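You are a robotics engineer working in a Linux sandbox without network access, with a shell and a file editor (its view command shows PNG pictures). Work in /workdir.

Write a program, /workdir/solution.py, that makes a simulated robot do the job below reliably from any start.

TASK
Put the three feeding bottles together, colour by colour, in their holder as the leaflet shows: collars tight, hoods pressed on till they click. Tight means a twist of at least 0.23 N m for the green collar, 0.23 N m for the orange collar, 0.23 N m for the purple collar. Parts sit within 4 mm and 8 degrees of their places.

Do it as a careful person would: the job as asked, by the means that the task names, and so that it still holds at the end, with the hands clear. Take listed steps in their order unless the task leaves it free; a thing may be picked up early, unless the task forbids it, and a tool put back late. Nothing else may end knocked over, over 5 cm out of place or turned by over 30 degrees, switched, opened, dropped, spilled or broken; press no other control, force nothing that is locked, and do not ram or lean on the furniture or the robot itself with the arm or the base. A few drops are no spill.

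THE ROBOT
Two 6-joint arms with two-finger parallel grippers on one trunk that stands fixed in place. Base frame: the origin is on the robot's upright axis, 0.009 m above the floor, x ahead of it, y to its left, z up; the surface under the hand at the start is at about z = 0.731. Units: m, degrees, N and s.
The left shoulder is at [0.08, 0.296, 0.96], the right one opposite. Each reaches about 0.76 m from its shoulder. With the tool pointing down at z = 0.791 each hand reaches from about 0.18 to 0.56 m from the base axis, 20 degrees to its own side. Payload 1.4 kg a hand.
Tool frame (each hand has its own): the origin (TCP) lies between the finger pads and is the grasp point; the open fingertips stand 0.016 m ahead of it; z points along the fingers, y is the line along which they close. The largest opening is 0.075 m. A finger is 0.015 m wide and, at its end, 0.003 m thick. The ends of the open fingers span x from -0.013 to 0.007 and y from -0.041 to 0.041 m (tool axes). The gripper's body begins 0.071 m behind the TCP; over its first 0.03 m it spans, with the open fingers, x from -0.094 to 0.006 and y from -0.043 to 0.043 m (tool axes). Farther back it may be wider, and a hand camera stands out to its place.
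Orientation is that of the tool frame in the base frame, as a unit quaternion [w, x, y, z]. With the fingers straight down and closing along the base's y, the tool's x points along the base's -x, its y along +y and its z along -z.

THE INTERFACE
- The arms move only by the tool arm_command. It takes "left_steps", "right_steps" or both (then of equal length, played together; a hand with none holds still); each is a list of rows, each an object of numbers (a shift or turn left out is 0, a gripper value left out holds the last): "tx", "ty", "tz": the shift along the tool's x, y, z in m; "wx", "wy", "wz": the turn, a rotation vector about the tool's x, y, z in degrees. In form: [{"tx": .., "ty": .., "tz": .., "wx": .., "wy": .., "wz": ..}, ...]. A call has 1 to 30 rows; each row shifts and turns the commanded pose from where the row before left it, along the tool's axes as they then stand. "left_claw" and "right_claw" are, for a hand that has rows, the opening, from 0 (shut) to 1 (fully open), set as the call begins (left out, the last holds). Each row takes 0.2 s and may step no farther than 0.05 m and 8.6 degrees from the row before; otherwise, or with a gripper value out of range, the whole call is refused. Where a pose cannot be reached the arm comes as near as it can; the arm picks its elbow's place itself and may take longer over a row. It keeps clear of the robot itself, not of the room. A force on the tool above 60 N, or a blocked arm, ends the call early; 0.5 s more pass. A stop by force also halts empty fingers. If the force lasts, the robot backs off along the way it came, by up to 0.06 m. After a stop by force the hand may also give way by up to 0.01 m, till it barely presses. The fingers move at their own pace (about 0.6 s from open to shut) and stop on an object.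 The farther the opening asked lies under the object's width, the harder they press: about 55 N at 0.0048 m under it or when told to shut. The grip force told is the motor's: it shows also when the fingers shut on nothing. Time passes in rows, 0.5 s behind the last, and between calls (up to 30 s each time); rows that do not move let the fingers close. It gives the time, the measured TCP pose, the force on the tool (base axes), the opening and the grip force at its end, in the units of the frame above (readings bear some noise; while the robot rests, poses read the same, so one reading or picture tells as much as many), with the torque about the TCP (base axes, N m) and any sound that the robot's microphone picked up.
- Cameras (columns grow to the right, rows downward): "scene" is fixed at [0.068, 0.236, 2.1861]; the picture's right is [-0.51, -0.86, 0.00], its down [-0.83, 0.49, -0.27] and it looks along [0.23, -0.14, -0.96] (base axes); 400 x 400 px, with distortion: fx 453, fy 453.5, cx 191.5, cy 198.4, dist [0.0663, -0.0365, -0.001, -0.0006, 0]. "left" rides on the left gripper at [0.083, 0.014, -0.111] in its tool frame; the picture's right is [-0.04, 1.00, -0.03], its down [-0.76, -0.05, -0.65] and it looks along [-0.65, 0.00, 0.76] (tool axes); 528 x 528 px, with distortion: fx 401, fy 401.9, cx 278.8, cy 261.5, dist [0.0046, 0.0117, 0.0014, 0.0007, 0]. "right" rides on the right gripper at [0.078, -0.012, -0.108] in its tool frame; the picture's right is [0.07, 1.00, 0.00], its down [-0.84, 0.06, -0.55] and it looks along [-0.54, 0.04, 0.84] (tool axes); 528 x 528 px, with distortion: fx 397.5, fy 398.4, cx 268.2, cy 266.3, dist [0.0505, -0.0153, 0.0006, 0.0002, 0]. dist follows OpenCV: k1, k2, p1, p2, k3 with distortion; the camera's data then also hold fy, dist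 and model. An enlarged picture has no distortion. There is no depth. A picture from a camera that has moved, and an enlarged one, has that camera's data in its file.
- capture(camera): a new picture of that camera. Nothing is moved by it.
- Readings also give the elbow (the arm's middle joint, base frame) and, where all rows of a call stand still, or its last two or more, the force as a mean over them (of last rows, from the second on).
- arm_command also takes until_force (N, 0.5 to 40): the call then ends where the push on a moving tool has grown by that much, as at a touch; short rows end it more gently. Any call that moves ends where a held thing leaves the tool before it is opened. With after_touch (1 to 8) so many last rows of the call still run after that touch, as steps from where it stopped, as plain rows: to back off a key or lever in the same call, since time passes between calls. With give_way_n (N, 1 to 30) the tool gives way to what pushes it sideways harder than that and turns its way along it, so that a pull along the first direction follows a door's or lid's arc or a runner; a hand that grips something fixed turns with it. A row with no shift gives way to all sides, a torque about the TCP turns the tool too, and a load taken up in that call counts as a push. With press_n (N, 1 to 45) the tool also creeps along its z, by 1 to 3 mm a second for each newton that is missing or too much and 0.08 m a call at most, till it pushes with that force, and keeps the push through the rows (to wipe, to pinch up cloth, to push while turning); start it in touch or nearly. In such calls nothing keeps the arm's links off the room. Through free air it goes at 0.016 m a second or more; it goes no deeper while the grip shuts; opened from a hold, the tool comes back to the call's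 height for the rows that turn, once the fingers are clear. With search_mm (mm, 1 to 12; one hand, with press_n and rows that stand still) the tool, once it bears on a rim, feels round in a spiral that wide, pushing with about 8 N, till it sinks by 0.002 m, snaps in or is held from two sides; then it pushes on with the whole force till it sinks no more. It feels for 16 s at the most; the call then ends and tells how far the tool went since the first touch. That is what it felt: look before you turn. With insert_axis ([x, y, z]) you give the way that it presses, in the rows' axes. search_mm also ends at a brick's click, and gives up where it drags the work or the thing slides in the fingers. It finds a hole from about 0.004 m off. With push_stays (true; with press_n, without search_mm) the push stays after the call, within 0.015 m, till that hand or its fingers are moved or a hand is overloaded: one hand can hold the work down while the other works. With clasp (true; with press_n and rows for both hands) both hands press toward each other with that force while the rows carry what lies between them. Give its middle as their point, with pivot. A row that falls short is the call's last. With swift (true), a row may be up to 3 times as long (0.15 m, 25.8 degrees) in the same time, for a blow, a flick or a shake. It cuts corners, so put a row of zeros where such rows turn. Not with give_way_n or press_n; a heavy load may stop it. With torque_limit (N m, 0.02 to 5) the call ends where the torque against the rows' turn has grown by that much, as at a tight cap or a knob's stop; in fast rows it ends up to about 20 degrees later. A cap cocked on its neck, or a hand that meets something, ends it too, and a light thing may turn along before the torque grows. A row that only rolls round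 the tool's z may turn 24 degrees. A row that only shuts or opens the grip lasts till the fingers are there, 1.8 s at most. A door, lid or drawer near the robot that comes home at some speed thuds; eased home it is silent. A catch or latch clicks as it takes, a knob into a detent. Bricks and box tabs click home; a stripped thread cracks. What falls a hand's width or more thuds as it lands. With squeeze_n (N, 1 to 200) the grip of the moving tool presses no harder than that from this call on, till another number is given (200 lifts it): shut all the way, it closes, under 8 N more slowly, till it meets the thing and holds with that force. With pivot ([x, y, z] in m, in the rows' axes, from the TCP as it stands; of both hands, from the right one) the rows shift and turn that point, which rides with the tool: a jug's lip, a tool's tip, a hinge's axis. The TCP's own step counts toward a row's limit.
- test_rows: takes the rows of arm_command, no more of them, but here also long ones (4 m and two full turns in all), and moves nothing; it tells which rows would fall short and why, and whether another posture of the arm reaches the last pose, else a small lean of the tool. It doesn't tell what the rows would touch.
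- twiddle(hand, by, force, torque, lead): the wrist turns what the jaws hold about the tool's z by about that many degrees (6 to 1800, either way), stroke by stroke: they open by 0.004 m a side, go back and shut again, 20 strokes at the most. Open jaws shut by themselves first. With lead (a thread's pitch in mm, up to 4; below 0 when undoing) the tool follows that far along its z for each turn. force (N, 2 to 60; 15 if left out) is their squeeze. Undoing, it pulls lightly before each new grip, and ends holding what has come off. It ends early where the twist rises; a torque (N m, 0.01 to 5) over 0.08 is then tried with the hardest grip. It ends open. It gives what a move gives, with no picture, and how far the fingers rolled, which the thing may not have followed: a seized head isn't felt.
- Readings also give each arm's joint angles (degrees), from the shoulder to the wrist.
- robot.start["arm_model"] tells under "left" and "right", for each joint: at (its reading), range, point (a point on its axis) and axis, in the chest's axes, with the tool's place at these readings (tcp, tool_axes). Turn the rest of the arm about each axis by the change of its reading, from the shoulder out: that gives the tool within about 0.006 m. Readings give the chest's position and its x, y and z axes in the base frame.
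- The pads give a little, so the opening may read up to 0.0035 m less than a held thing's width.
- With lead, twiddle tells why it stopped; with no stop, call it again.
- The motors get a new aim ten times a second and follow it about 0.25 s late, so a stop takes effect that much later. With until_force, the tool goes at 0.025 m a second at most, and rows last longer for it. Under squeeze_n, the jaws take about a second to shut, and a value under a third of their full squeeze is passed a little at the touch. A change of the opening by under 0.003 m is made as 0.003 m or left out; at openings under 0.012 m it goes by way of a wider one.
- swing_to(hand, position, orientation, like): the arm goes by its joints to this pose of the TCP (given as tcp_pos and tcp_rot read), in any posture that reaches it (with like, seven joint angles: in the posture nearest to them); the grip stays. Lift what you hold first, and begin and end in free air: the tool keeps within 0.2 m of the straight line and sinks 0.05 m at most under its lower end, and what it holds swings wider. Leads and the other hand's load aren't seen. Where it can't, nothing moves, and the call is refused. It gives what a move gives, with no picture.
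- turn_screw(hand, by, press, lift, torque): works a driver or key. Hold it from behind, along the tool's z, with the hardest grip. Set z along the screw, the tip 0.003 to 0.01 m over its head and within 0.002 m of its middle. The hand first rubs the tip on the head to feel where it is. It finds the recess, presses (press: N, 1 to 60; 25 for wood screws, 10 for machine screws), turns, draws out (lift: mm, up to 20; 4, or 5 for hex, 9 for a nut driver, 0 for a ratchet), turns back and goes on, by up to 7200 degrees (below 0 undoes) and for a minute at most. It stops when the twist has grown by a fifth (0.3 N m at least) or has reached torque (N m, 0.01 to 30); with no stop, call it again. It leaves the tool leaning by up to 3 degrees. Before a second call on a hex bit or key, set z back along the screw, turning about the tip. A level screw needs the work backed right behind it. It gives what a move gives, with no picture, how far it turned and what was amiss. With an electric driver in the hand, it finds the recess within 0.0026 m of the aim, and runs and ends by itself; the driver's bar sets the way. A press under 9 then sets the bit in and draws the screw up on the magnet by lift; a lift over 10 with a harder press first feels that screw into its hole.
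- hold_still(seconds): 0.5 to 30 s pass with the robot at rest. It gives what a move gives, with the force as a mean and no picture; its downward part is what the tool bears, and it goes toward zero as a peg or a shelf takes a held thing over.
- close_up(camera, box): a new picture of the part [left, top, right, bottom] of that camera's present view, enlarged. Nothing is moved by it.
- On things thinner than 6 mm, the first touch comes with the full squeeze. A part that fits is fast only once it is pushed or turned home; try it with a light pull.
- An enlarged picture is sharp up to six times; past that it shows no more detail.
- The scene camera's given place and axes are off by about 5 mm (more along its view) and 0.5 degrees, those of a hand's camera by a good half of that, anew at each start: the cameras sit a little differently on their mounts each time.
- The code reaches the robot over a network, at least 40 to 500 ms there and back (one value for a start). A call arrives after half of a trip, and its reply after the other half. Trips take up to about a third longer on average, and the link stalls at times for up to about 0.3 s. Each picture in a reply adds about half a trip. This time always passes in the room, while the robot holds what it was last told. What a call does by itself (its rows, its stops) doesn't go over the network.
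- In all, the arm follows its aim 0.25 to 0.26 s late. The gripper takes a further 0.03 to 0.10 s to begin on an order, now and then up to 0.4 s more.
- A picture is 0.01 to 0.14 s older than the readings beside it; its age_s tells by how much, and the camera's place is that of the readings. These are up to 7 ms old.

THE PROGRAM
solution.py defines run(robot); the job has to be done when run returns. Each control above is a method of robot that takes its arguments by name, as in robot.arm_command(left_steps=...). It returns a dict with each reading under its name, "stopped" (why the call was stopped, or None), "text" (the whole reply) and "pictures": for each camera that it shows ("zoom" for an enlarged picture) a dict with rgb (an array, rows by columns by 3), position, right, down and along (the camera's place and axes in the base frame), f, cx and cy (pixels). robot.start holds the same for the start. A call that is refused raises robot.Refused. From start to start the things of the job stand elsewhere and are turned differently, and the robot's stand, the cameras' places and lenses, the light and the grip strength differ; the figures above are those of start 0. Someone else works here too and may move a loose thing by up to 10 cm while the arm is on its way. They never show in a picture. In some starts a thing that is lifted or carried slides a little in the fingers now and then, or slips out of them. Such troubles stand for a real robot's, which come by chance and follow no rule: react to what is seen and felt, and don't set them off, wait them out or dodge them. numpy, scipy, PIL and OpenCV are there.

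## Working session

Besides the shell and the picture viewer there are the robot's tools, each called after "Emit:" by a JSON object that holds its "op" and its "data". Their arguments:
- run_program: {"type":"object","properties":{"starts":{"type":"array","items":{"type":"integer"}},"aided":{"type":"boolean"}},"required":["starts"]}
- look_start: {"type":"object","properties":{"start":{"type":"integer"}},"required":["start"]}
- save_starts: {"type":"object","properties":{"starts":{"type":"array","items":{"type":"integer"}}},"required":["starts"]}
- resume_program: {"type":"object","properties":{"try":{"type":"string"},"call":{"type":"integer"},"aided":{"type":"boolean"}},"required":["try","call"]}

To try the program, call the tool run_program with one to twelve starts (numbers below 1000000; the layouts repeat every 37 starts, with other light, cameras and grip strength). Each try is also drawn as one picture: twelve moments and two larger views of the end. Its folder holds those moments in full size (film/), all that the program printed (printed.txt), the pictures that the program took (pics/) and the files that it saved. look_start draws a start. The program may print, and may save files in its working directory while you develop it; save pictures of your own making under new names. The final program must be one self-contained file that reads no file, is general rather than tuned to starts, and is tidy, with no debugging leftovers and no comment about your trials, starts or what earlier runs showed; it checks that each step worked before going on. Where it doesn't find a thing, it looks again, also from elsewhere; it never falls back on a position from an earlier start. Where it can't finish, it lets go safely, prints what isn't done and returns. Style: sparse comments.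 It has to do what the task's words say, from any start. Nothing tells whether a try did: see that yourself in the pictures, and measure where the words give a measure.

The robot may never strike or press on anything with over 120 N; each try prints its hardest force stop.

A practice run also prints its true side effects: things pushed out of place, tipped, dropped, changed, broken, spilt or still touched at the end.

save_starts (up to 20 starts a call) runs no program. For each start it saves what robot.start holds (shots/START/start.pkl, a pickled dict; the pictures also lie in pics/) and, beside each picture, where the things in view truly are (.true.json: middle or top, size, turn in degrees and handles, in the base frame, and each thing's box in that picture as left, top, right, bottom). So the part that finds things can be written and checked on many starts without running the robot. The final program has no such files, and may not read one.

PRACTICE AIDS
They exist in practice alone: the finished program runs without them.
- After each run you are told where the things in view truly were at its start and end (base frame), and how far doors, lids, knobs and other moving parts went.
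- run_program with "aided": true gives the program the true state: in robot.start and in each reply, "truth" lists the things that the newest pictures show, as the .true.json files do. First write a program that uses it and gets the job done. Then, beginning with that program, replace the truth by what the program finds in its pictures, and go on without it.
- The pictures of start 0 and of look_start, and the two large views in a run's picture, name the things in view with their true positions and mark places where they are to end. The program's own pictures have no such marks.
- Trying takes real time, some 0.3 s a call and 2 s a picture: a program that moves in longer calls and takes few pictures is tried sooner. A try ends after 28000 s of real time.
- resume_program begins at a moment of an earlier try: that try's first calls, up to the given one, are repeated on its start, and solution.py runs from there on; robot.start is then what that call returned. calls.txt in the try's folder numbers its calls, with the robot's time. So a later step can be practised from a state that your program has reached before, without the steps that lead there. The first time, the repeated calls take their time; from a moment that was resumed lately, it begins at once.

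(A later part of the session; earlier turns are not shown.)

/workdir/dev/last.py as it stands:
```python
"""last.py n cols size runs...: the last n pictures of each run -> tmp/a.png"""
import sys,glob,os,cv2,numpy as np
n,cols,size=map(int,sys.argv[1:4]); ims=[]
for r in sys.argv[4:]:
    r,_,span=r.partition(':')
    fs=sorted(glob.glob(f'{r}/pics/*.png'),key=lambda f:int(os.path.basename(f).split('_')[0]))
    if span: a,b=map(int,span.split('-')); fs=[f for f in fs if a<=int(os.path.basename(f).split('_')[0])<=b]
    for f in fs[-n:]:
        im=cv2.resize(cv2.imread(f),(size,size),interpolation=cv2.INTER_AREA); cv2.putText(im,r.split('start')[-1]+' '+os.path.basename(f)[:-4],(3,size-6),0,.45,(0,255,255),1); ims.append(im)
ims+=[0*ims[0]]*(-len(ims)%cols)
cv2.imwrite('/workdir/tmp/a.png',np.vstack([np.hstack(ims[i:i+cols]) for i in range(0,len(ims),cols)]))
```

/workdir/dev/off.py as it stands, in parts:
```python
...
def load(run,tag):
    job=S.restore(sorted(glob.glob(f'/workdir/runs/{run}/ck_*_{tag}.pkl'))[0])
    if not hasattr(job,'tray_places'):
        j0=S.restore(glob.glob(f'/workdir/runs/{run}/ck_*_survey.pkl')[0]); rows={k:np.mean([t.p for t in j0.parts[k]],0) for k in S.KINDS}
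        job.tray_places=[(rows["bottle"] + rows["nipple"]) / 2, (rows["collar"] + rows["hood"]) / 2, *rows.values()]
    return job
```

View /workdir/tmp/a.png

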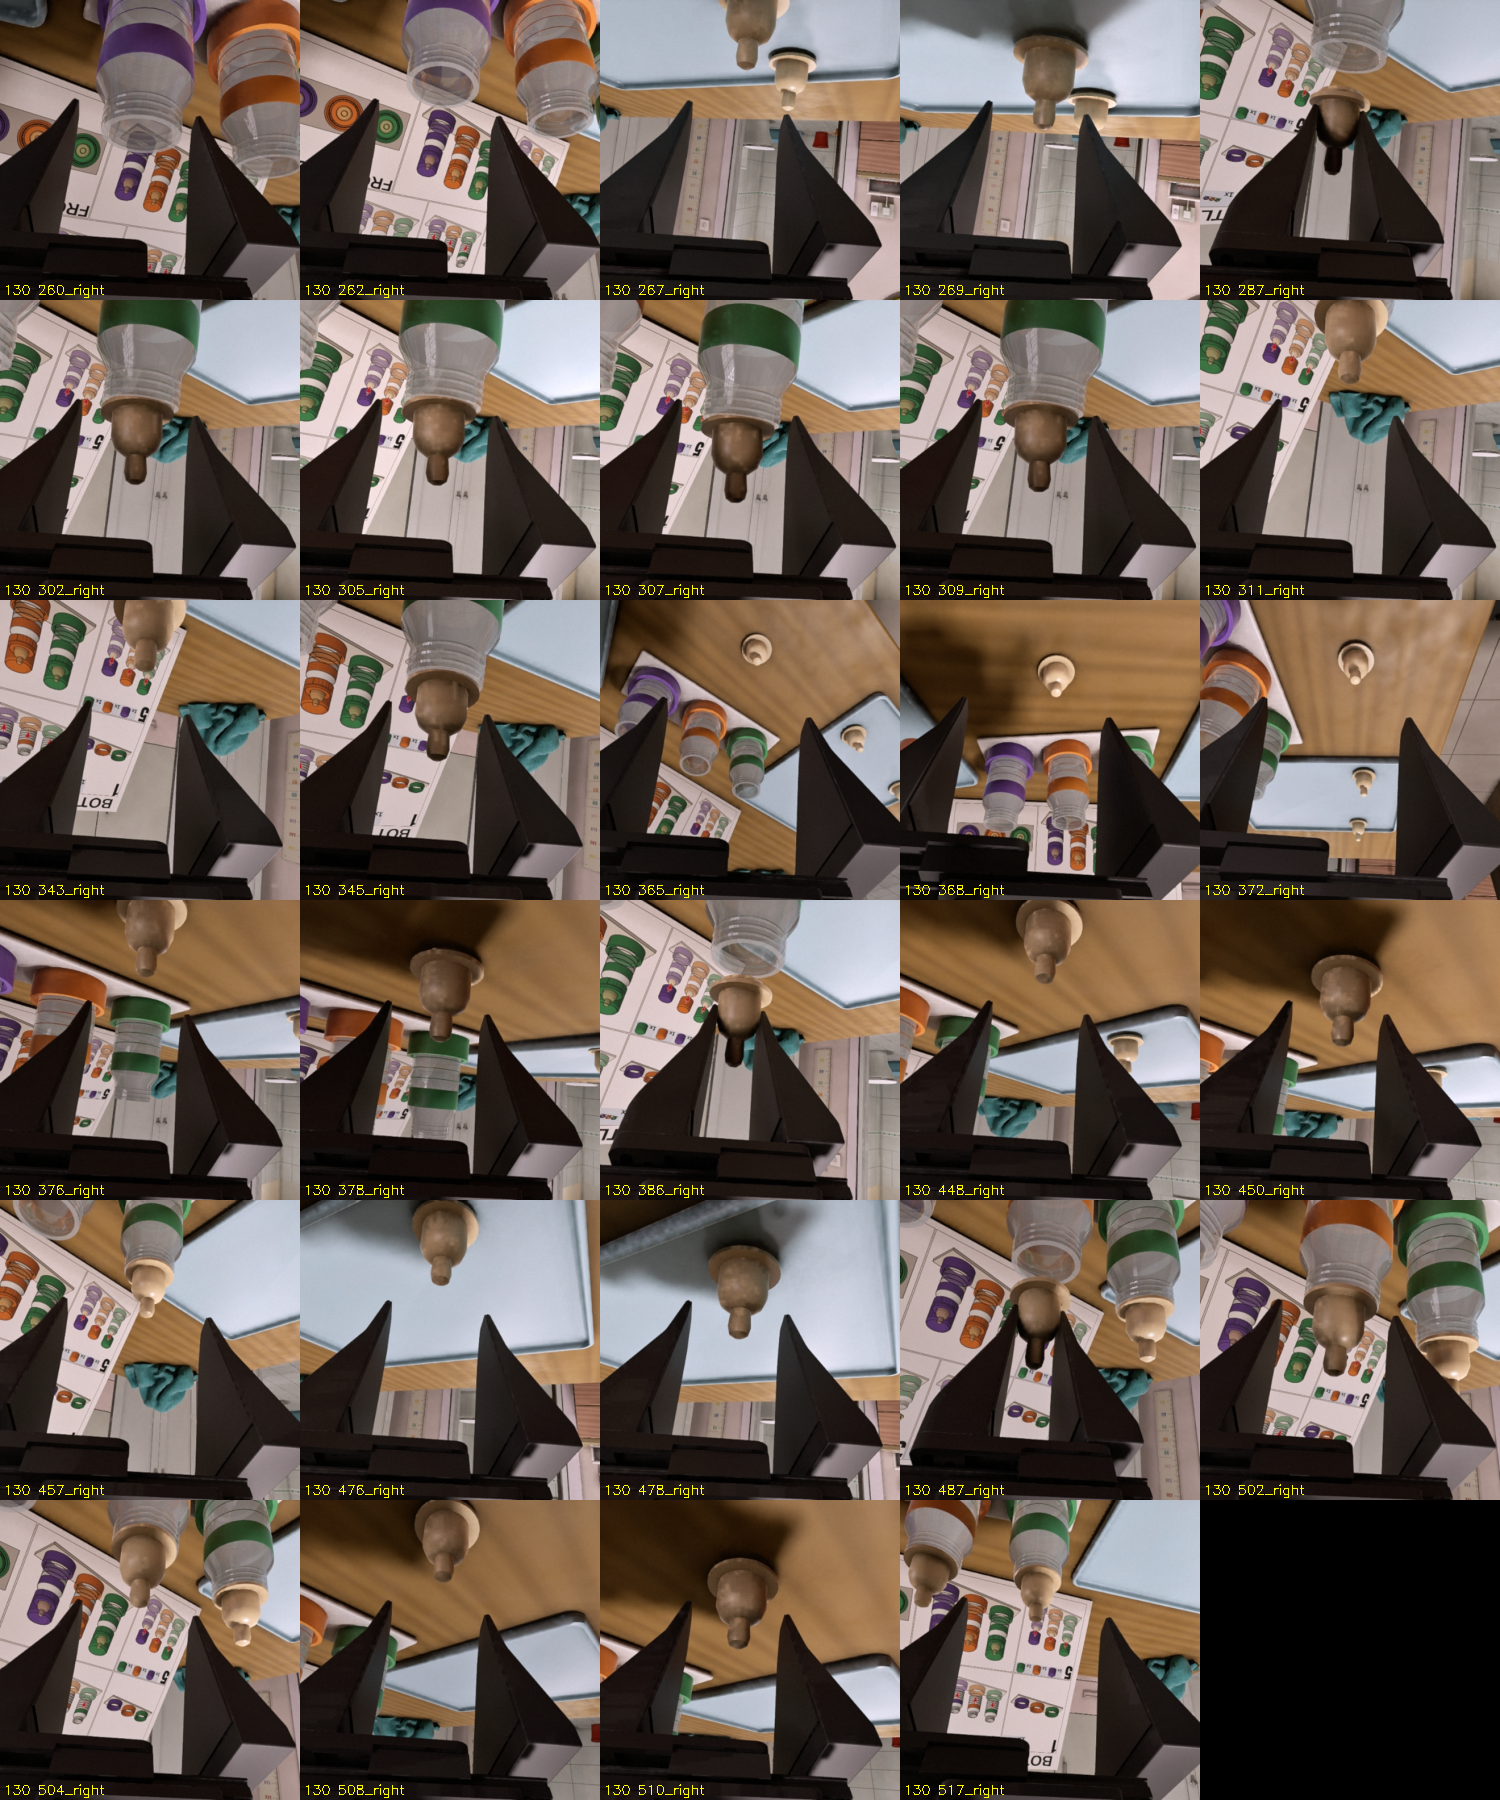

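Emit:
{"op": "run_program", "data": {"starts": [170,171,172,173,174,175,177,178,179,180,181,183], "aided": false}}

```text
start 170: the program ran to its end; ended at 1774 s after 740 calls; force stops 0; side effects: none; picture: runs/048_start170/film.png
truly, at the start (base frame, m): bottle holder middle [0.469, -0.152, 0.746], turned -101.0 degrees; green feeding bottle middle [0.504, 0.135, 0.784], turned -96.0 degrees; silicone nipple middle [0.447, 0.22, 0.755], turned -153.0 degrees; orange feeding bottle middle [0.582, 0.063, 0.784], turned 160.0 degrees; silicone nipple middle [0.412, 0.167, 0.755], turned 21.0 degrees; purple feeding bottle middle [0.598, 0.171, 0.784], turned 122.0 degrees; silicone nipple middle [0.394, 0.068, 0.755], turned -175.0 degrees; green collar middle [0.337, -0.336, 0.745], turned 36.0 degrees; green hood middle [0.422, -0.432, 0.757], turned -54.0 degrees; orange collar middle [0.325, -0.397, 0.745], turned -107.0 degrees; orange hood middle [0.483, -0.363, 0.757], turned 152.0 degrees; purple collar middle [0.328, -0.491, 0.745], turned -47.0 degrees; purple hood middle [0.448, -0.518, 0.757], turned 22.0 degrees; collar tray middle [0.385, -0.438, 0.738], turned -103.0 degrees; bottle tray middle [0.488, 0.144, 0.738], turned -101.0 degrees
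truly, at the end (base frame, m): bottle holder middle [0.469, -0.152, 0.746], turned -101.0 degrees; green feeding bottle middle [0.483, -0.077, 0.788], turned 94.0 degrees; silicone nipple middle [0.469, -0.151, 0.853], turned 30.0 degrees; orange feeding bottle middle [0.469, -0.152, 0.788], turned -9.0 degrees; silicone nipple middle [0.483, -0.078, 0.853], turned -153.0 degrees; purple feeding bottle middle [0.454, -0.227, 0.788], turned -67.0 degrees; green collar middle [0.483, -0.077, 0.835], turned 152.0 degrees; green hood middle [0.483, -0.077, 0.861], turned -5.0 degrees; orange collar middle [0.469, -0.152, 0.835], turned 84.0 degrees; orange hood middle [0.469, -0.152, 0.861], turned -149.0 degrees; purple collar middle [0.454, -0.227, 0.835], turned 118.0 degrees; purple hood middle [0.454, -0.227, 0.861], turned 103.0 degrees; collar tray middle [0.385, -0.438, 0.738], turned -103.0 degrees
the green collar is tight at 0.37 N m
the orange collar is tight at 0.39 N m
the purple collar is tight at 0.39 N m
green: done
orange: done
purple: done

start 171: the program ran to its end; ended at 1719 s after 743 calls; force stops 0; side effects: none; picture: runs/048_start171/film.png
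truly, at the start (base frame, m): bottle holder middle [0.41, -0.075, 0.763], turned -131.0 degrees; green feeding bottle middle [0.508, 0.122, 0.802], turned -80.0 degrees; silicone nipple middle [0.364, 0.308, 0.773], turned 124.0 degrees; orange feeding bottle middle [0.465, 0.215, 0.802], turned -75.0 degrees; silicone nipple middle [0.353, 0.237, 0.773], turned -110.0 degrees; purple feeding bottle middle [0.554, 0.269, 0.802], turned -160.0 degrees; silicone nipple middle [0.348, 0.115, 0.773], turned -115.0 degrees; green collar middle [0.223, -0.428, 0.762], turned 108.0 degrees; green hood middle [0.361, -0.453, 0.775], turned 131.0 degrees; orange collar middle [0.285, -0.289, 0.762], turned -61.0 degrees; orange hood middle [0.399, -0.302, 0.775], turned -151.0 degrees; purple collar middle [0.26, -0.352, 0.762], turned -11.0 degrees; purple hood middle [0.355, -0.388, 0.775], turned 121.0 degrees; collar tray middle [0.307, -0.39, 0.755], turned -104.0 degrees; bottle tray middle [0.443, 0.211, 0.755], turned -102.0 degrees; bottle set leaflet middle [0.675, -0.134, 0.881], turned -98.0 degrees
truly, at the end (base frame, m): bottle holder middle [0.411, -0.075, 0.763], turned -131.0 degrees; green feeding bottle middle [0.462, -0.017, 0.806], turned 168.0 degrees; silicone nipple middle [0.411, -0.075, 0.871], turned -13.0 degrees; orange feeding bottle middle [0.411, -0.075, 0.806], turned 170.0 degrees; silicone nipple middle [0.462, -0.017, 0.871], turned 130.0 degrees; purple feeding bottle middle [0.36, -0.133, 0.806], turned 17.0 degrees; green collar middle [0.462, -0.017, 0.853], turned -121.0 degrees; green hood middle [0.462, -0.017, 0.879], turned -148.0 degrees; orange collar middle [0.411, -0.075, 0.853], turned 83.0 degrees; orange hood middle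 [0.411, -0.075, 0.879], turned -118.0 degrees; purple collar middle [0.36, -0.133, 0.853], turned 124.0 degrees; purple hood middle [0.36, -0.133, 0.879], turned 166.0 degrees; collar tray middle [0.307, -0.39, 0.755], turned -104.0 degrees; bottle tray middle [0.443, 0.211, 0.755], turned -102.0 degrees
the green collar is tight at 0.37 N m
the orange collar is tight at 0.46 N m
the purple collar is tight at 0.40 N m
green: done
orange: done
purple: done

start 172: the program ran to its end; ended at 1844 s after 789 calls; force stops 0; side effects: none; picture: runs/048_start172/film.png
truly, at the start (base frame, m): bottle holder middle [0.479, -0.076, 0.755], turned -82.0 degrees; green feeding bottle middle [0.52, 0.216, 0.794], turned 38.0 degrees; silicone nipple middle [0.421, 0.333, 0.765], turned 167.0 degrees; orange feeding bottle middle [0.576, 0.146, 0.794], turned -22.0 degrees; silicone nipple middle [0.436, 0.252, 0.765], turned 64.0 degrees; purple feeding bottle middle [0.583, 0.27, 0.794], turned -137.0 degrees; silicone nipple middle [0.397, 0.168, 0.765], turned 149.0 degrees; green collar middle [0.324, -0.283, 0.754], turned 64.0 degrees; green hood middle [0.413, -0.355, 0.767], turned -142.0 degrees; orange collar middle [0.296, -0.352, 0.754], turned -13.0 degrees; orange hood middle [0.439, -0.415, 0.767], turned -136.0 degrees; purple collar middle [0.321, -0.42, 0.754], turned 4.0 degrees; purple hood middle [0.422, -0.283, 0.767], turned -11.0 degrees; collar tray middle [0.373, -0.354, 0.747], turned -97.0 degrees; bottle tray middle [0.489, 0.248, 0.747], turned -103.0 degrees
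truly, at the end (base frame, m): bottle holder middle [0.48, -0.076, 0.755], turned -82.0 degrees; green feeding bottle middle [0.469, 0.0, 0.797], turned 15.0 degrees; silicone nipple middle [0.48, -0.076, 0.863], turned 126.0 degrees; orange feeding bottle middle [0.48, -0.076, 0.797], turned -44.0 degrees; silicone nipple middle [0.489, -0.153, 0.863], turned 28.0 degrees; purple feeding bottle middle [0.49, -0.153, 0.797], turned -172.0 degrees; silicone nipple middle [0.469, 0.0, 0.863], turned 140.0 degrees; green collar middle [0.469, 0.0, 0.845], turned -143.0 degrees; green hood middle [0.469, 0.0, 0.871], turned -56.0 degrees; orange collar middle [0.48, -0.076, 0.845], turned 172.0 degrees; orange hood middle [0.48, -0.076, 0.871], turned -93.0 degrees; purple collar middle [0.49, -0.153, 0.845], turned 166.0 degrees; purple hood middle [0.49, -0.153, 0.871], turned -4.0 degrees; collar tray middle [0.373, -0.354, 0.747], turned -97.0 degrees; bottle tray middle [0.489, 0.248, 0.747], turned -103.0 degrees
the green collar is tight at 0.38 N m
the orange collar is tight at 0.44 N m
the purple collar is tight at 0.47 N m
green: done
orange: done
purple: done

start 173: the program ran to its end; ended at 1584 s after 616 calls; force stops 0; side effects: none; picture: runs/048_start173/film.png
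truly, at the start (base frame, m): bottle holder middle [0.566, -0.116, 0.762], turned -93.0 degrees; green feeding bottle middle [0.623, 0.101, 0.8], turned -86.0 degrees; silicone nipple middle [0.509, 0.275, 0.771], turned 131.0 degrees; orange feeding bottle middle [0.642, 0.228, 0.8], turned 121.0 degrees; silicone nipple middle [0.483, 0.192, 0.771], turned -124.0 degrees; purple feeding bottle middle [0.563, 0.192, 0.8], turned -160.0 degrees; silicone nipple middle [0.472, 0.131, 0.771], turned -80.0 degrees; green collar middle [0.451, -0.352, 0.761], turned 1.0 degrees; green hood middle [0.547, -0.412, 0.773], turned -8.0 degrees; orange collar middle [0.419, -0.491, 0.761], turned -93.0 degrees; orange hood middle [0.554, -0.341, 0.773], turned -132.0 degrees; purple collar middle [0.448, -0.414, 0.761], turned -115.0 degrees; purple hood middle [0.543, -0.475, 0.773], turned -55.0 degrees; collar tray middle [0.505, -0.424, 0.754], turned -95.0 degrees; bottle tray middle [0.561, 0.191, 0.754], turned -95.0 degrees
truly, at the end (base frame, m): bottle holder middle [0.565, -0.115, 0.762], turned -93.0 degrees; green feeding bottle middle [0.569, -0.039, 0.804], turned -104.0 degrees; silicone nipple middle [0.509, 0.275, 0.771], turned 131.0 degrees; orange feeding bottle middle [0.566, -0.116, 0.804], turned 80.0 degrees; silicone nipple middle [0.483, 0.192, 0.771], turned -124.0 degrees; purple feeding bottle middle [0.164, -0.137, 0.07], turned 12.0 degrees; silicone nipple middle [0.472, 0.131, 0.771], turned -80.0 degrees; green collar middle [0.451, -0.352, 0.761], turned 1.0 degrees; green hood middle [0.547, -0.412, 0.773], turned -8.0 degrees; orange collar middle [0.419, -0.491, 0.761], turned -93.0 degrees; orange hood middle [0.554, -0.341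, 0.773], turned -132.0 degrees; purple collar middle [0.448, -0.414, 0.761], turned -115.0 degrees; purple hood middle [0.543, -0.475, 0.773], turned -55.0 degrees; collar tray middle [0.505, -0.424, 0.754], turned -95.0 degrees
the purple bottle slipped out of the right hand; looking again
the purple bottle can't be found; looking again
the purple bottle can't be found; looking again
the purple bottle can't be found; looking again
the purple bottle can't be found; looking again
the purple bottle can't be found; looking again
the purple bottle can't be found; looking again
green: not done, its nipple isn't on
orange: not done, its nipple isn't on
purple: not done, its bottle isn't in the holder

start 174: the program ran to its end; ended at 1805 s after 733 calls; force stops 0; side effects: none; picture: runs/048_start174/film.png
truly, at the start (base frame, m): bottle holder middle [0.437, -0.045, 0.764], turned -101.0 degrees; green feeding bottle middle [0.505, 0.18, 0.804], turned -133.0 degrees; silicone nipple middle [0.334, 0.293, 0.773], turned -122.0 degrees; orange feeding bottle middle [0.441, 0.256, 0.804], turned 78.0 degrees; silicone nipple middle [0.339, 0.229, 0.773], turned -115.0 degrees; purple feeding bottle middle [0.504, 0.323, 0.804], turned -144.0 degrees; silicone nipple middle [0.329, 0.172, 0.773], turned 161.0 degrees; green collar middle [0.322, -0.441, 0.762], turned 30.0 degrees; green hood middle [0.449, -0.356, 0.776], turned -155.0 degrees; orange collar middle [0.298, -0.379, 0.762], turned 150.0 degrees; orange hood middle [0.428, -0.26, 0.776], turned -165.0 degrees; purple collar middle [0.312, -0.293, 0.762], turned -31.0 degrees; purple hood middle [0.444, -0.437, 0.776], turned 135.0 degrees; collar tray middle [0.383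, -0.363, 0.754], turned -79.0 degrees; bottle tray middle [0.413, 0.247, 0.754], turned -93.0 degrees
truly, at the end (base frame, m): bottle holder middle [0.437, -0.045, 0.764], turned -101.0 degrees; green feeding bottle middle [0.452, 0.034, 0.808], turned -130.0 degrees; orange feeding bottle middle [0.438, -0.045, 0.808], turned 10.0 degrees; purple feeding bottle middle [0.423, -0.124, 0.808], turned -175.0 degrees; green collar middle [0.452, 0.034, 0.858], turned -133.0 degrees; green hood middle [0.452, 0.034, 0.886], turned -107.0 degrees; orange collar middle [0.438, -0.045, 0.858], turned -65.0 degrees; orange hood middle [0.438, -0.045, 0.886], turned -127.0 degrees; purple collar middle [0.423, -0.124, 0.858], turned 131.0 degrees; purple hood middle [0.423, -0.124, 0.886], turned -160.0 degrees; collar tray middle [0.383, -0.363, 0.754], turned -79.0 degrees; bottle tray middle [0.413, 0.247, 0.754], turned -93.0 degrees
the green collar is tight at 0.48 N m
the orange collar is tight at 0.56 N m
the purple collar is tight at 0.41 N m
green: done
orange: done
purple: done

start 175: the program ran to its end; ended at 1677 s after 705 calls; force stops 0; side effects: none; picture: runs/048_start175/film.png
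truly, at the start (base frame, m): bottle holder middle [0.452, 0.095, 0.752], turned -90.0 degrees; green feeding bottle middle [0.493, 0.297, 0.789], turned 145.0 degrees; silicone nipple middle [0.343, 0.436, 0.761], turned -107.0 degrees; orange feeding bottle middle [0.504, 0.446, 0.789], turned 126.0 degrees; silicone nipple middle [0.325, 0.377, 0.761], turned 68.0 degrees; purple feeding bottle middle [0.432, 0.367, 0.789], turned -22.0 degrees; silicone nipple middle [0.347, 0.288, 0.761], turned 78.0 degrees; green collar middle [0.375, -0.217, 0.751], turned -18.0 degrees; green hood middle [0.483, -0.206, 0.763], turned -157.0 degrees; orange collar middle [0.38, -0.12, 0.751], turned 46.0 degrees; orange hood middle [0.493, -0.275, 0.763], turned 44.0 degrees; purple collar middle [0.37, -0.295, 0.751], turned -3.0 degrees; purple hood middle [0.469, -0.141, 0.763], turned 26.0 degrees; collar tray middle [0.42, -0.209, 0.744], turned -88.0 degrees; bottle tray middle [0.416, 0.39, 0.744], turned -90.0 degrees
truly, at the end (base frame, m): bottle holder middle [0.453, 0.095, 0.752], turned -90.0 degrees; green feeding bottle middle [0.453, 0.168, 0.792], turned 6.0 degrees; orange feeding bottle middle [0.452, 0.096, 0.792], turned -30.0 degrees; purple feeding bottle middle [0.453, 0.021, 0.792], turned 131.0 degrees; green hood middle [0.453, 0.168, 0.863], turned -116.0 degrees; orange collar middle [0.452, 0.096, 0.837], turned 169.0 degrees; orange hood middle [0.452, 0.096, 0.863], turned 97.0 degrees; purple collar middle [0.453, 0.021, 0.837], turned 122.0 degrees; purple hood middle [0.453, 0.021, 0.863], turned 44.0 degrees; bottle tray middle [0.416, 0.39, 0.744], turned -90.0 degrees; collar tray middle [0.421, -0.209, 0.744], turned -88.0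 degrees
the green collar is tight at 0.44 N m
the orange collar is tight at 0.38 N m
the purple collar is tight at 0.40 N m
green: done
orange: done
purple: done

start 177: the program ran to its end; ended at 1803 s after 755 calls; force stops 0; side effects: none; picture: runs/048_start177/film.png
truly, at the start (base frame, m): bottle holder middle [0.458, -0.007, 0.762], turned -83.0 degrees; green feeding bottle middle [0.447, 0.394, 0.803], turned -176.0 degrees; silicone nipple middle [0.276, 0.336, 0.772], turned 150.0 degrees; orange feeding bottle middle [0.471, 0.237, 0.803], turned 46.0 degrees; silicone nipple middle [0.291, 0.248, 0.772], turned -113.0 degrees; purple feeding bottle middle [0.409, 0.298, 0.803], turned 72.0 degrees; silicone nipple middle [0.298, 0.179, 0.772], turned -118.0 degrees; green collar middle [0.39, -0.317, 0.761], turned 22.0 degrees; green hood middle [0.521, -0.217, 0.774], turned 10.0 degrees; orange collar middle [0.428, -0.38, 0.761], turned 143.0 degrees; orange hood middle [0.519, -0.37, 0.774], turned -94.0 degrees; purple collar middle [0.4, -0.252, 0.761], turned -158.0 degrees; purple hood middle [0.502, -0.301, 0.774], turned 124.0 degrees; bottle tray middle [0.376, 0.286, 0.753], turned -82.0 degrees; collar tray middle [0.464, -0.313, 0.753], turned -82.0 degrees
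truly, at the end (base frame, m): bottle holder middle [0.459, -0.007, 0.762], turned -84.0 degrees; green feeding bottle middle [0.45, 0.075, 0.808], turned 38.0 degrees; orange feeding bottle middle [0.459, -0.006, 0.808], turned -132.0 degrees; purple feeding bottle middle [0.469, -0.089, 0.808], turned -84.0 degrees; green collar middle [0.45, 0.075, 0.859], turned -115.0 degrees; green hood middle [0.45, 0.075, 0.887], turned 30.0 degrees; orange collar middle [0.459, -0.006, 0.859], turned -102.0 degrees; orange hood middle [0.459, -0.006, 0.887], turned -9.0 degrees; purple collar middle [0.469, -0.089, 0.859], turned -59.0 degrees; purple hood middle [0.469, -0.089, 0.887], turned 141.0 degrees; bottle tray middle [0.376, 0.286, 0.753], turned -82.0 degrees; collar tray middle [0.464, -0.313, 0.753], turned -82.0 degrees
the green collar is tight at 0.42 N m
the orange collar is tight at 0.43 N m
the purple collar is tight at 0.43 N m
the green hood isn't where it was; looking again
green: done
orange: done
purple: done

start 178: the program ran to its end; ended at 1656 s after 703 calls; force stops 0; side effects: none; picture: runs/048_start178/film.png
truly, at the start (base frame, m): bottle holder middle [0.441, -0.132, 0.749], turned -89.0 degrees; green feeding bottle middle [0.42, 0.172, 0.788], turned 98.0 degrees; silicone nipple middle [0.341, 0.261, 0.759], turned 0.0 degrees; orange feeding bottle middle [0.517, 0.105, 0.788], turned 69.0 degrees; silicone nipple middle [0.361, 0.168, 0.759], turned 91.0 degrees; purple feeding bottle middle [0.535, 0.214, 0.788], turned 178.0 degrees; silicone nipple middle [0.328, 0.119, 0.759], turned -17.0 degrees; green collar middle [0.35, -0.427, 0.748], turned 97.0 degrees; green hood middle [0.424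, -0.457, 0.761], turned 164.0 degrees; orange collar middle [0.319, -0.359, 0.748], turned -176.0 degrees; orange hood middle [0.401, -0.521, 0.761], turned 68.0 degrees; purple collar middle [0.288, -0.486, 0.748], turned 142.0 degrees; purple hood middle [0.441, -0.378, 0.761], turned 120.0 degrees; collar tray middle [0.384, -0.444, 0.741], turned -105.0 degrees; bottle tray middle [0.414, 0.177, 0.741], turned -94.0 degrees
truly, at the end (base frame, m): bottle holder middle [0.442, -0.132, 0.749], turned -89.0 degrees; green feeding bottle middle [0.44, -0.054, 0.791], turned -36.0 degrees; silicone nipple middle [0.44, -0.055, 0.857], turned -146.0 degrees; orange feeding bottle middle [0.442, -0.132, 0.791], turned -64.0 degrees; purple feeding bottle middle [0.443, -0.209, 0.791], turned 28.0 degrees; green hood middle [0.44, -0.054, 0.865], turned 172.0 degrees; purple hood middle [0.443, -0.209, 0.865], turned 106.0 degrees; collar tray middle [0.384, -0.444, 0.741], turned -105.0 degrees; bottle tray middle [0.414, 0.177, 0.741], turned -94.0 degrees
the green collar is tight at 0.40 N m
the orange collar is tight at 0.43 N m
the purple collar is tight at 0.44 N m
green: done
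orange: done
purple: done

start 179: the program ran to its end; ended at 2458 s after 1019 calls; force stops 0; side effects: none; picture: runs/048_start179/film.png
truly, at the start (base frame, m): bottle holder middle [0.55, -0.095, 0.753], turned -104.0 degrees; green feeding bottle middle [0.688, 0.238, 0.79], turned 2.0 degrees; silicone nipple middle [0.524, 0.315, 0.762], turned 85.0 degrees; orange feeding bottle middle [0.628, 0.199, 0.79], turned -155.0 degrees; silicone nipple middle [0.488, 0.244, 0.762], turned 23.0 degrees; purple feeding bottle middle [0.646, 0.111, 0.79], turned 143.0 degrees; silicone nipple middle [0.478, 0.125, 0.762], turned -134.0 degrees; green collar middle [0.335, -0.413, 0.752], turned 48.0 degrees; green hood middle [0.441, -0.424, 0.764], turned 178.0 degrees; orange collar middle [0.383, -0.305, 0.752], turned -146.0 degrees; orange hood middle [0.496, -0.35, 0.764], turned -10.0 degrees; purple collar middle [0.371, -0.239, 0.752], turned 84.0 degrees; purple hood middle [0.519, -0.267, 0.764], turned -162.0 degrees; collar tray middle [0.424, -0.347, 0.745], turned -105.0 degrees
truly, at the end (base frame, m): bottle holder middle [0.544, -0.093, 0.753], turned -105.0 degrees; green feeding bottle middle [0.564, -0.02, 0.794], turned -37.0 degrees; silicone nipple middle [0.525, -0.166, 0.858], turned 35.0 degrees; orange feeding bottle middle [0.544, -0.093, 0.794], turned 171.0 degrees; purple feeding bottle middle [0.525, -0.165, 0.794], turned 162.0 degrees; green collar middle [0.564, -0.02, 0.84], turned -175.0 degrees; green hood middle [0.564, -0.02, 0.866], turned -139.0 degrees; orange collar middle [0.544, -0.093, 0.84], turned -52.0 degrees; orange hood middle [0.544, -0.093, 0.866], turned 26.0 degrees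; purple collar middle [0.525, -0.165, 0.84], turned 178.0 degrees; purple hood middle [0.525, -0.165, 0.866], turned -141.0 degrees; collar tray middle [0.424, -0.347, 0.745], turned -105.0 degrees
the purple bottle slipped out of the left hand; looking again
the green collar is tight at 0.39 N m
the orange collar is tight at 0.39 N m
the purple collar is tight at 0.40 N m
green: done
orange: done
purple: done

start 180: the program ran to its end; ended at 2023 s after 865 calls; force stops 0; side effects: none; picture: runs/048_start180/film.png
truly, at the start (base frame, m): bottle holder middle [0.483, 0.161, 0.755], turned -72.0 degrees; green feeding bottle middle [0.454, 0.496, 0.796], turned -114.0 degrees; silicone nipple middle [0.252, 0.472, 0.766], turned -25.0 degrees; orange feeding bottle middle [0.363, 0.443, 0.796], turned -173.0 degrees; silicone nipple middle [0.269, 0.392, 0.766], turned -62.0 degrees; purple feeding bottle middle [0.489, 0.359, 0.796], turned 147.0 degrees; silicone nipple middle [0.313, 0.337, 0.766], turned -45.0 degrees; green collar middle [0.492, -0.235, 0.755], turned -142.0 degrees; green hood middle [0.554, -0.058, 0.768], turned -110.0 degrees; orange collar middle [0.446, -0.095, 0.755], turned -19.0 degrees; orange hood middle [0.565, -0.221, 0.768], turned 91.0 degrees; purple collar middle [0.437, -0.171, 0.755], turned 142.0 degrees; purple hood middle [0.546, -0.142, 0.768], turned 111.0 degrees; bottle tray middle [0.361, 0.428, 0.747], turned -76.0 degrees; collar tray middle [0.514, -0.166, 0.747], turned -77.0 degrees
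truly, at the end (base frame, m): bottle holder middle [0.484, 0.161, 0.755], turned -72.0 degrees; green feeding bottle middle [0.459, 0.238, 0.8], turned -131.0 degrees; orange feeding bottle middle [0.484, 0.161, 0.8], turned 160.0 degrees; purple feeding bottle middle [0.509, 0.084, 0.8], turned 131.0 degrees; green collar middle [0.459, 0.238, 0.85], turned 28.0 degrees; green hood middle [0.459, 0.238, 0.878], turned -84.0 degrees; orange collar middle [0.484, 0.161, 0.85], turned 71.0 degrees; orange hood middle [0.484, 0.161, 0.878], turned 129.0 degrees; purple collar middle [0.509, 0.084, 0.85], turned -138.0 degrees; purple hood middle [0.509, 0.084, 0.878], turned 133.0 degrees; bottle tray middle [0.361, 0.428, 0.747], turned -76.0 degrees
the nipple isn't where it was; looking again
the green collar is tight at 0.47 N m
the orange collar is tight at 0.46 N m
the purple collar is tight at 0.43 N m
green: done
orange: done
purple: done

start 181: the program ran to its end; ended at 2935 s after 1127 calls; force stops 0; side effects: none; picture: runs/048_start181/film.png
truly, at the start (base frame, m): bottle holder middle [0.515, 0.023, 0.757], turned -82.0 degrees; green feeding bottle middle [0.529, 0.415, 0.793], turned -19.0 degrees; silicone nipple middle [0.313, 0.366, 0.766], turned -142.0 degrees; orange feeding bottle middle [0.437, 0.356, 0.793], turned -85.0 degrees; silicone nipple middle [0.339, 0.298, 0.766], turned -125.0 degrees; purple feeding bottle middle [0.539, 0.262, 0.793], turned 92.0 degrees; silicone nipple middle [0.367, 0.212, 0.766], turned -5.0 degrees; green collar middle [0.453, -0.412, 0.756], turned 29.0 degrees; green hood middle [0.581, -0.298, 0.768], turned -172.0 degrees; orange collar middle [0.43, -0.309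, 0.756], turned -141.0 degrees; orange hood middle [0.578, -0.362, 0.768], turned 33.0 degrees; purple collar middle [0.406, -0.246, 0.756], turned -58.0 degrees; purple hood middle [0.559, -0.237, 0.768], turned -75.0 degrees; bottle tray middle [0.424, 0.329, 0.748], turned -77.0 degrees; collar tray middle [0.507, -0.314, 0.748], turned -78.0 degrees
truly, at the end (base frame, m): bottle holder middle [0.514, 0.024, 0.757], turned -83.0 degrees; green feeding bottle middle [0.506, 0.097, 0.797], turned -42.0 degrees; orange feeding bottle middle [0.514, 0.024, 0.797], turned -17.0 degrees; purple feeding bottle middle [0.523, -0.049, 0.797], turned 13.0 degrees; green hood middle [0.506, 0.097, 0.868], turned -61.0 degrees; orange collar middle [0.514, 0.024, 0.842], turned 123.0 degrees; orange hood middle [0.514, 0.024, 0.868], turned 95.0 degrees; purple collar middle [0.523, -0.049, 0.842], turned -12.0 degrees; purple hood middle [0.523, -0.049, 0.868], turned 19.0 degrees; bottle tray middle [0.424, 0.329, 0.748], turned -77.0 degrees; collar tray middle [0.507, -0.314, 0.748], turned -78.0 degrees
the green collar is tight at 0.46 N m
the left arm was stopped (out of reach); looking again
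the orange collar is tight at 0.47 N m
the purple collar wasn't gripped right; looking again
the purple collar wasn't gripped right; looking again
the purple collar is tight at 0.46 N m
the purple hood doesn't go down into its place; looking again
green: done
orange: done
purple: done

start 183: the program ran to its end; ended at 2314 s after 894 calls; force stops 0; side effects: none; picture: runs/048_start183/film.png
truly, at the start (base frame, m): bottle holder middle [0.556, 0.003, 0.746], turned -100.0 degrees; green feeding bottle middle [0.658, 0.354, 0.783], turned 103.0 degrees; silicone nipple middle [0.526, 0.372, 0.755], turned -159.0 degrees; orange feeding bottle middle [0.586, 0.312, 0.783], turned -10.0 degrees; silicone nipple middle [0.52, 0.301, 0.755], turned -62.0 degrees; purple feeding bottle middle [0.637, 0.203, 0.783], turned 86.0 degrees; silicone nipple middle [0.483, 0.25, 0.755], turned -121.0 degrees; green collar middle [0.439, -0.198, 0.744], turned -108.0 degrees; green hood middle [0.491, -0.36, 0.757], turned -177.0 degrees; orange collar middle [0.391, -0.275, 0.744], turned -62.0 degrees; orange hood middle [0.534, -0.301, 0.757], turned 47.0 degrees; purple collar middle [0.37, -0.34, 0.744], turned 108.0 degrees; purple hood middle [0.515, -0.219, 0.757], turned 168.0 degrees; collar tray middle [0.464, -0.292, 0.737], turned -105.0 degrees; bottle tray middle [0.573, 0.3, 0.737], turned -100.0 degrees
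truly, at the end (base frame, m): bottle holder middle [0.556, 0.004, 0.746], turned -100.0 degrees; green feeding bottle middle [0.57, 0.078, 0.787], turned -38.0 degrees; orange feeding bottle middle [0.557, 0.004, 0.787], turned -162.0 degrees; purple feeding bottle middle [0.543, -0.071, 0.787], turned -37.0 degrees; green collar middle [0.57, 0.078, 0.834], turned 25.0 degrees; green hood middle [0.57, 0.078, 0.86], turned -121.0 degrees; orange collar middle [0.557, 0.004, 0.834], turned 39.0 degrees; orange hood middle [0.557, 0.004, 0.86], turned 90.0 degrees; purple collar middle [0.543, -0.071, 0.834], turned -90.0 degrees; purple hood middle [0.543, -0.071, 0.86], turned -176.0 degrees; collar tray middle [0.466, -0.292, 0.737], turned -105.0 degrees; bottle tray middle [0.573, 0.3, 0.737], turned -100.0 degrees
the green collar is tight at 0.44 N m
the orange collar is tight at 0.38 N m
the purple collar is tight at 0.47 N m
green: done
orange: done
purple: done
```

View /workdir/runs/048_start173/film.png

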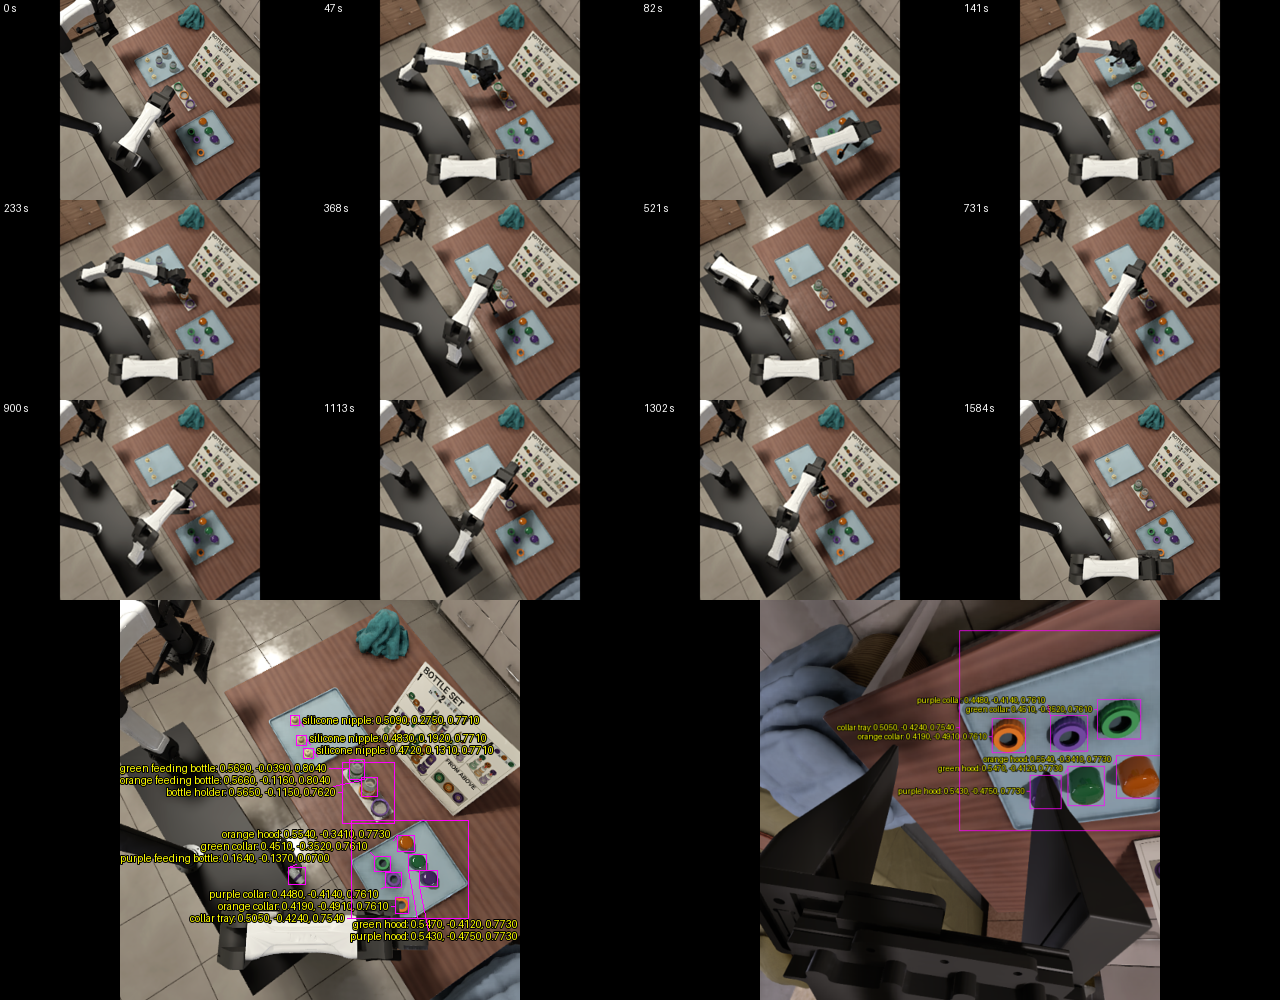

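```bash
cd /workdir; sed -n 150,166p runs/048_start173/calls.txt | tr '\n' ';'; python3 dev/last.py 40 5 300 runs/048_start173:181-209 runs/048_start181:781-981 runs/048_start181:1108-1169; python3 - <<'EOF'
import json
for n in ('188','190','206'):
    print(json.load(open(f'/workdir/runs/048_start173/pics/{n}_right.json')))
EOF
sed -n 700,930p runs/048_start181/calls.txt | awk '{printf "%s:%.1f%s ", $1,$2-t,($4=="arm_command"?"":substr($4,1,3)); t=$2}'
```

```text
150 305.8 s test_rows;151 309.9 s arm_command;152 313.1 s arm_command;153 313.3 s capture;154 317.1 s arm_command;155 317.3 s capture;156 320.9 s arm_command;157 323.7 s arm_command;158 326.0 s arm_command;159 329.5 s arm_command;160 329.7 s test_rows;161 330.3 s arm_command;162 331.3 s swing_to;163 332.1 s swing_to;164 333.4 s arm_command;165 334.6 s arm_command;166 336.1 s arm_command;{'position': [0.3128, -0.138, 0.953], 'right': [-0.5912, 0.7974, -0.1213], 'down': [0.3206, 0.3704, 0.8719], 'along': [0.7401, 0.4766, -0.4745], 'f': 388.9, 'cx': 265.9, 'cy': 270.6, 'fy': 390.7, 'dist': [0.0291, -0.0092, 0.0001, -0.0003, 0], 'model': 'radial', 'age_s': 0.041}
{'position': [0.3117, -0.1383, 0.9311], 'right': [-0.5889, 0.7993, -0.1204], 'down': [0.3212, 0.368, 0.8725], 'along': [0.7417, 0.4751, -0.4735], 'f': 388.9, 'cx': 265.9, 'cy': 270.6, 'fy': 390.7, 'dist': [0.0291, -0.0092, 0.0001, -0.0003, 0], 'model': 'radial', 'age_s': 0.05}
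{'position': [0.3702, -0.1259, 1.0213], 'right': [-0.5237, 0.8429, -0.123], 'down': [0.3294, 0.3335, 0.8834], 'along': [0.7856, 0.4221, -0.4523], 'f': 388.9, 'cx': 265.9, 'cy': 270.6, 'fy': 390.7, 'dist': [0.0291, -0.0092, 0.0001, -0.0003, 0], 'model': 'radial', 'age_s': 0.045}
700:1780.3 701:4.5 702:3.4 703:4.1 704:1.4 705:3.3 706:0.3cap 707:4.5 708:0.3cap 709:1.4tes 710:5.1 711:0.4tes 712:4.7 713:3.4 714:0.3cap 715:6.8 716:4.5 717:3.1 718:3.1 719:3.0 720:1.9 721:3.9 722:1.6 723:3.5 724:1.4 725:5.0 726:2.0 727:3.9 728:1.6 729:3.5 730:1.4 731:5.1 732:3.0 733:1.9 734:3.9 735:1.6 736:3.5 737:1.4 738:5.0 739:3.1 740:1.9 741:3.9 742:1.6 743:3.5 744:1.5 745:5.0 746:3.0 747:3.3 748:3.0 749:3.1 750:3.0 751:3.1 752:1.4 753:1.9 754:1.3 755:1.4 756:1.5 757:1.4 758:4.0 759:0.4tes 760:5.9 761:0.4tes 762:4.2 763:0.3cap 764:1.4tes 765:1.7 766:0.3cap 767:1.3tes 768:4.6 769:0.4tes 770:4.5 771:0.3cap 772:1.4tes 773:2.3 774:3.4 775:0.3cap 776:6.6 777:4.5 778:1.9 779:3.9 780:1.7 781:3.4 782:1.5 783:5.0 784:3.0 785:3.1 786:1.8 787:3.9 788:1.9 789:3.4 790:1.4 791:5.1 792:3.0 793:3.2 794:1.9 795:3.8 796:1.8 797:3.4 798:1.4 799:5.1 800:3.0 801:3.1 802:2.0 803:3.8 804:1.6 805:3.5 806:1.5 807:5.0 808:3.1 809:3.0 810:1.9 811:3.9 812:1.6 813:3.5 814:1.4 815:5.0 816:3.2 817:3.0 818:1.9 819:3.9 820:1.6 821:3.5 822:1.4 823:5.1 824:3.0 825:3.0 826:3.3 827:3.1 828:3.0 829:3.2 830:1.5 831:1.9 832:1.3 833:1.4 834:1.4 835:1.5 836:3.8 837:0.4tes 838:5.8 839:0.4tes 840:4.3 841:0.3cap 842:1.5tes 843:1.6 844:0.3cap 845:1.4tes 846:4.6 847:0.4tes 848:4.3 849:0.3cap 850:1.3tes 851:2.2 852:3.5 853:0.4cap 854:6.6 855:4.5 856:1.9 857:3.9 858:1.6 859:3.4 860:1.5 861:5.0 862:3.0 863:1.5 864:3.8 865:1.7 866:3.4 867:1.4 868:5.1 869:3.0 870:3.0 871:3.1 872:2.0 873:3.8 874:1.6 875:3.5 876:1.5 877:5.0 878:3.1 879:1.9 880:3.9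 881:1.7 882:3.4 883:1.5 884:5.0 885:3.0 886:3.1 887:3.0 888:1.6 889:3.9 890:1.7 891:3.4 892:1.5 893:5.1 894:3.0 895:2.0 896:3.8 897:1.7 898:3.5 899:1.5 900:5.2 901:3.1 902:3.0 903:1.5 904:3.8 905:1.7 906:3.4 907:1.4 908:3.3 909:0.3cap 910:4.4 911:0.4tes 912:2.4 913:0.3cap 914:1.3tes 915:2.2 916:3.5 917:0.3cap 918:5.2 919:0.3cap 920:4.0 921:3.1 922:3.0 923:3.0 924:2.1 925:3.7 926:0.3tes 927:4.3 928:0.3cap 929:3.2 930:0.4tes 
```

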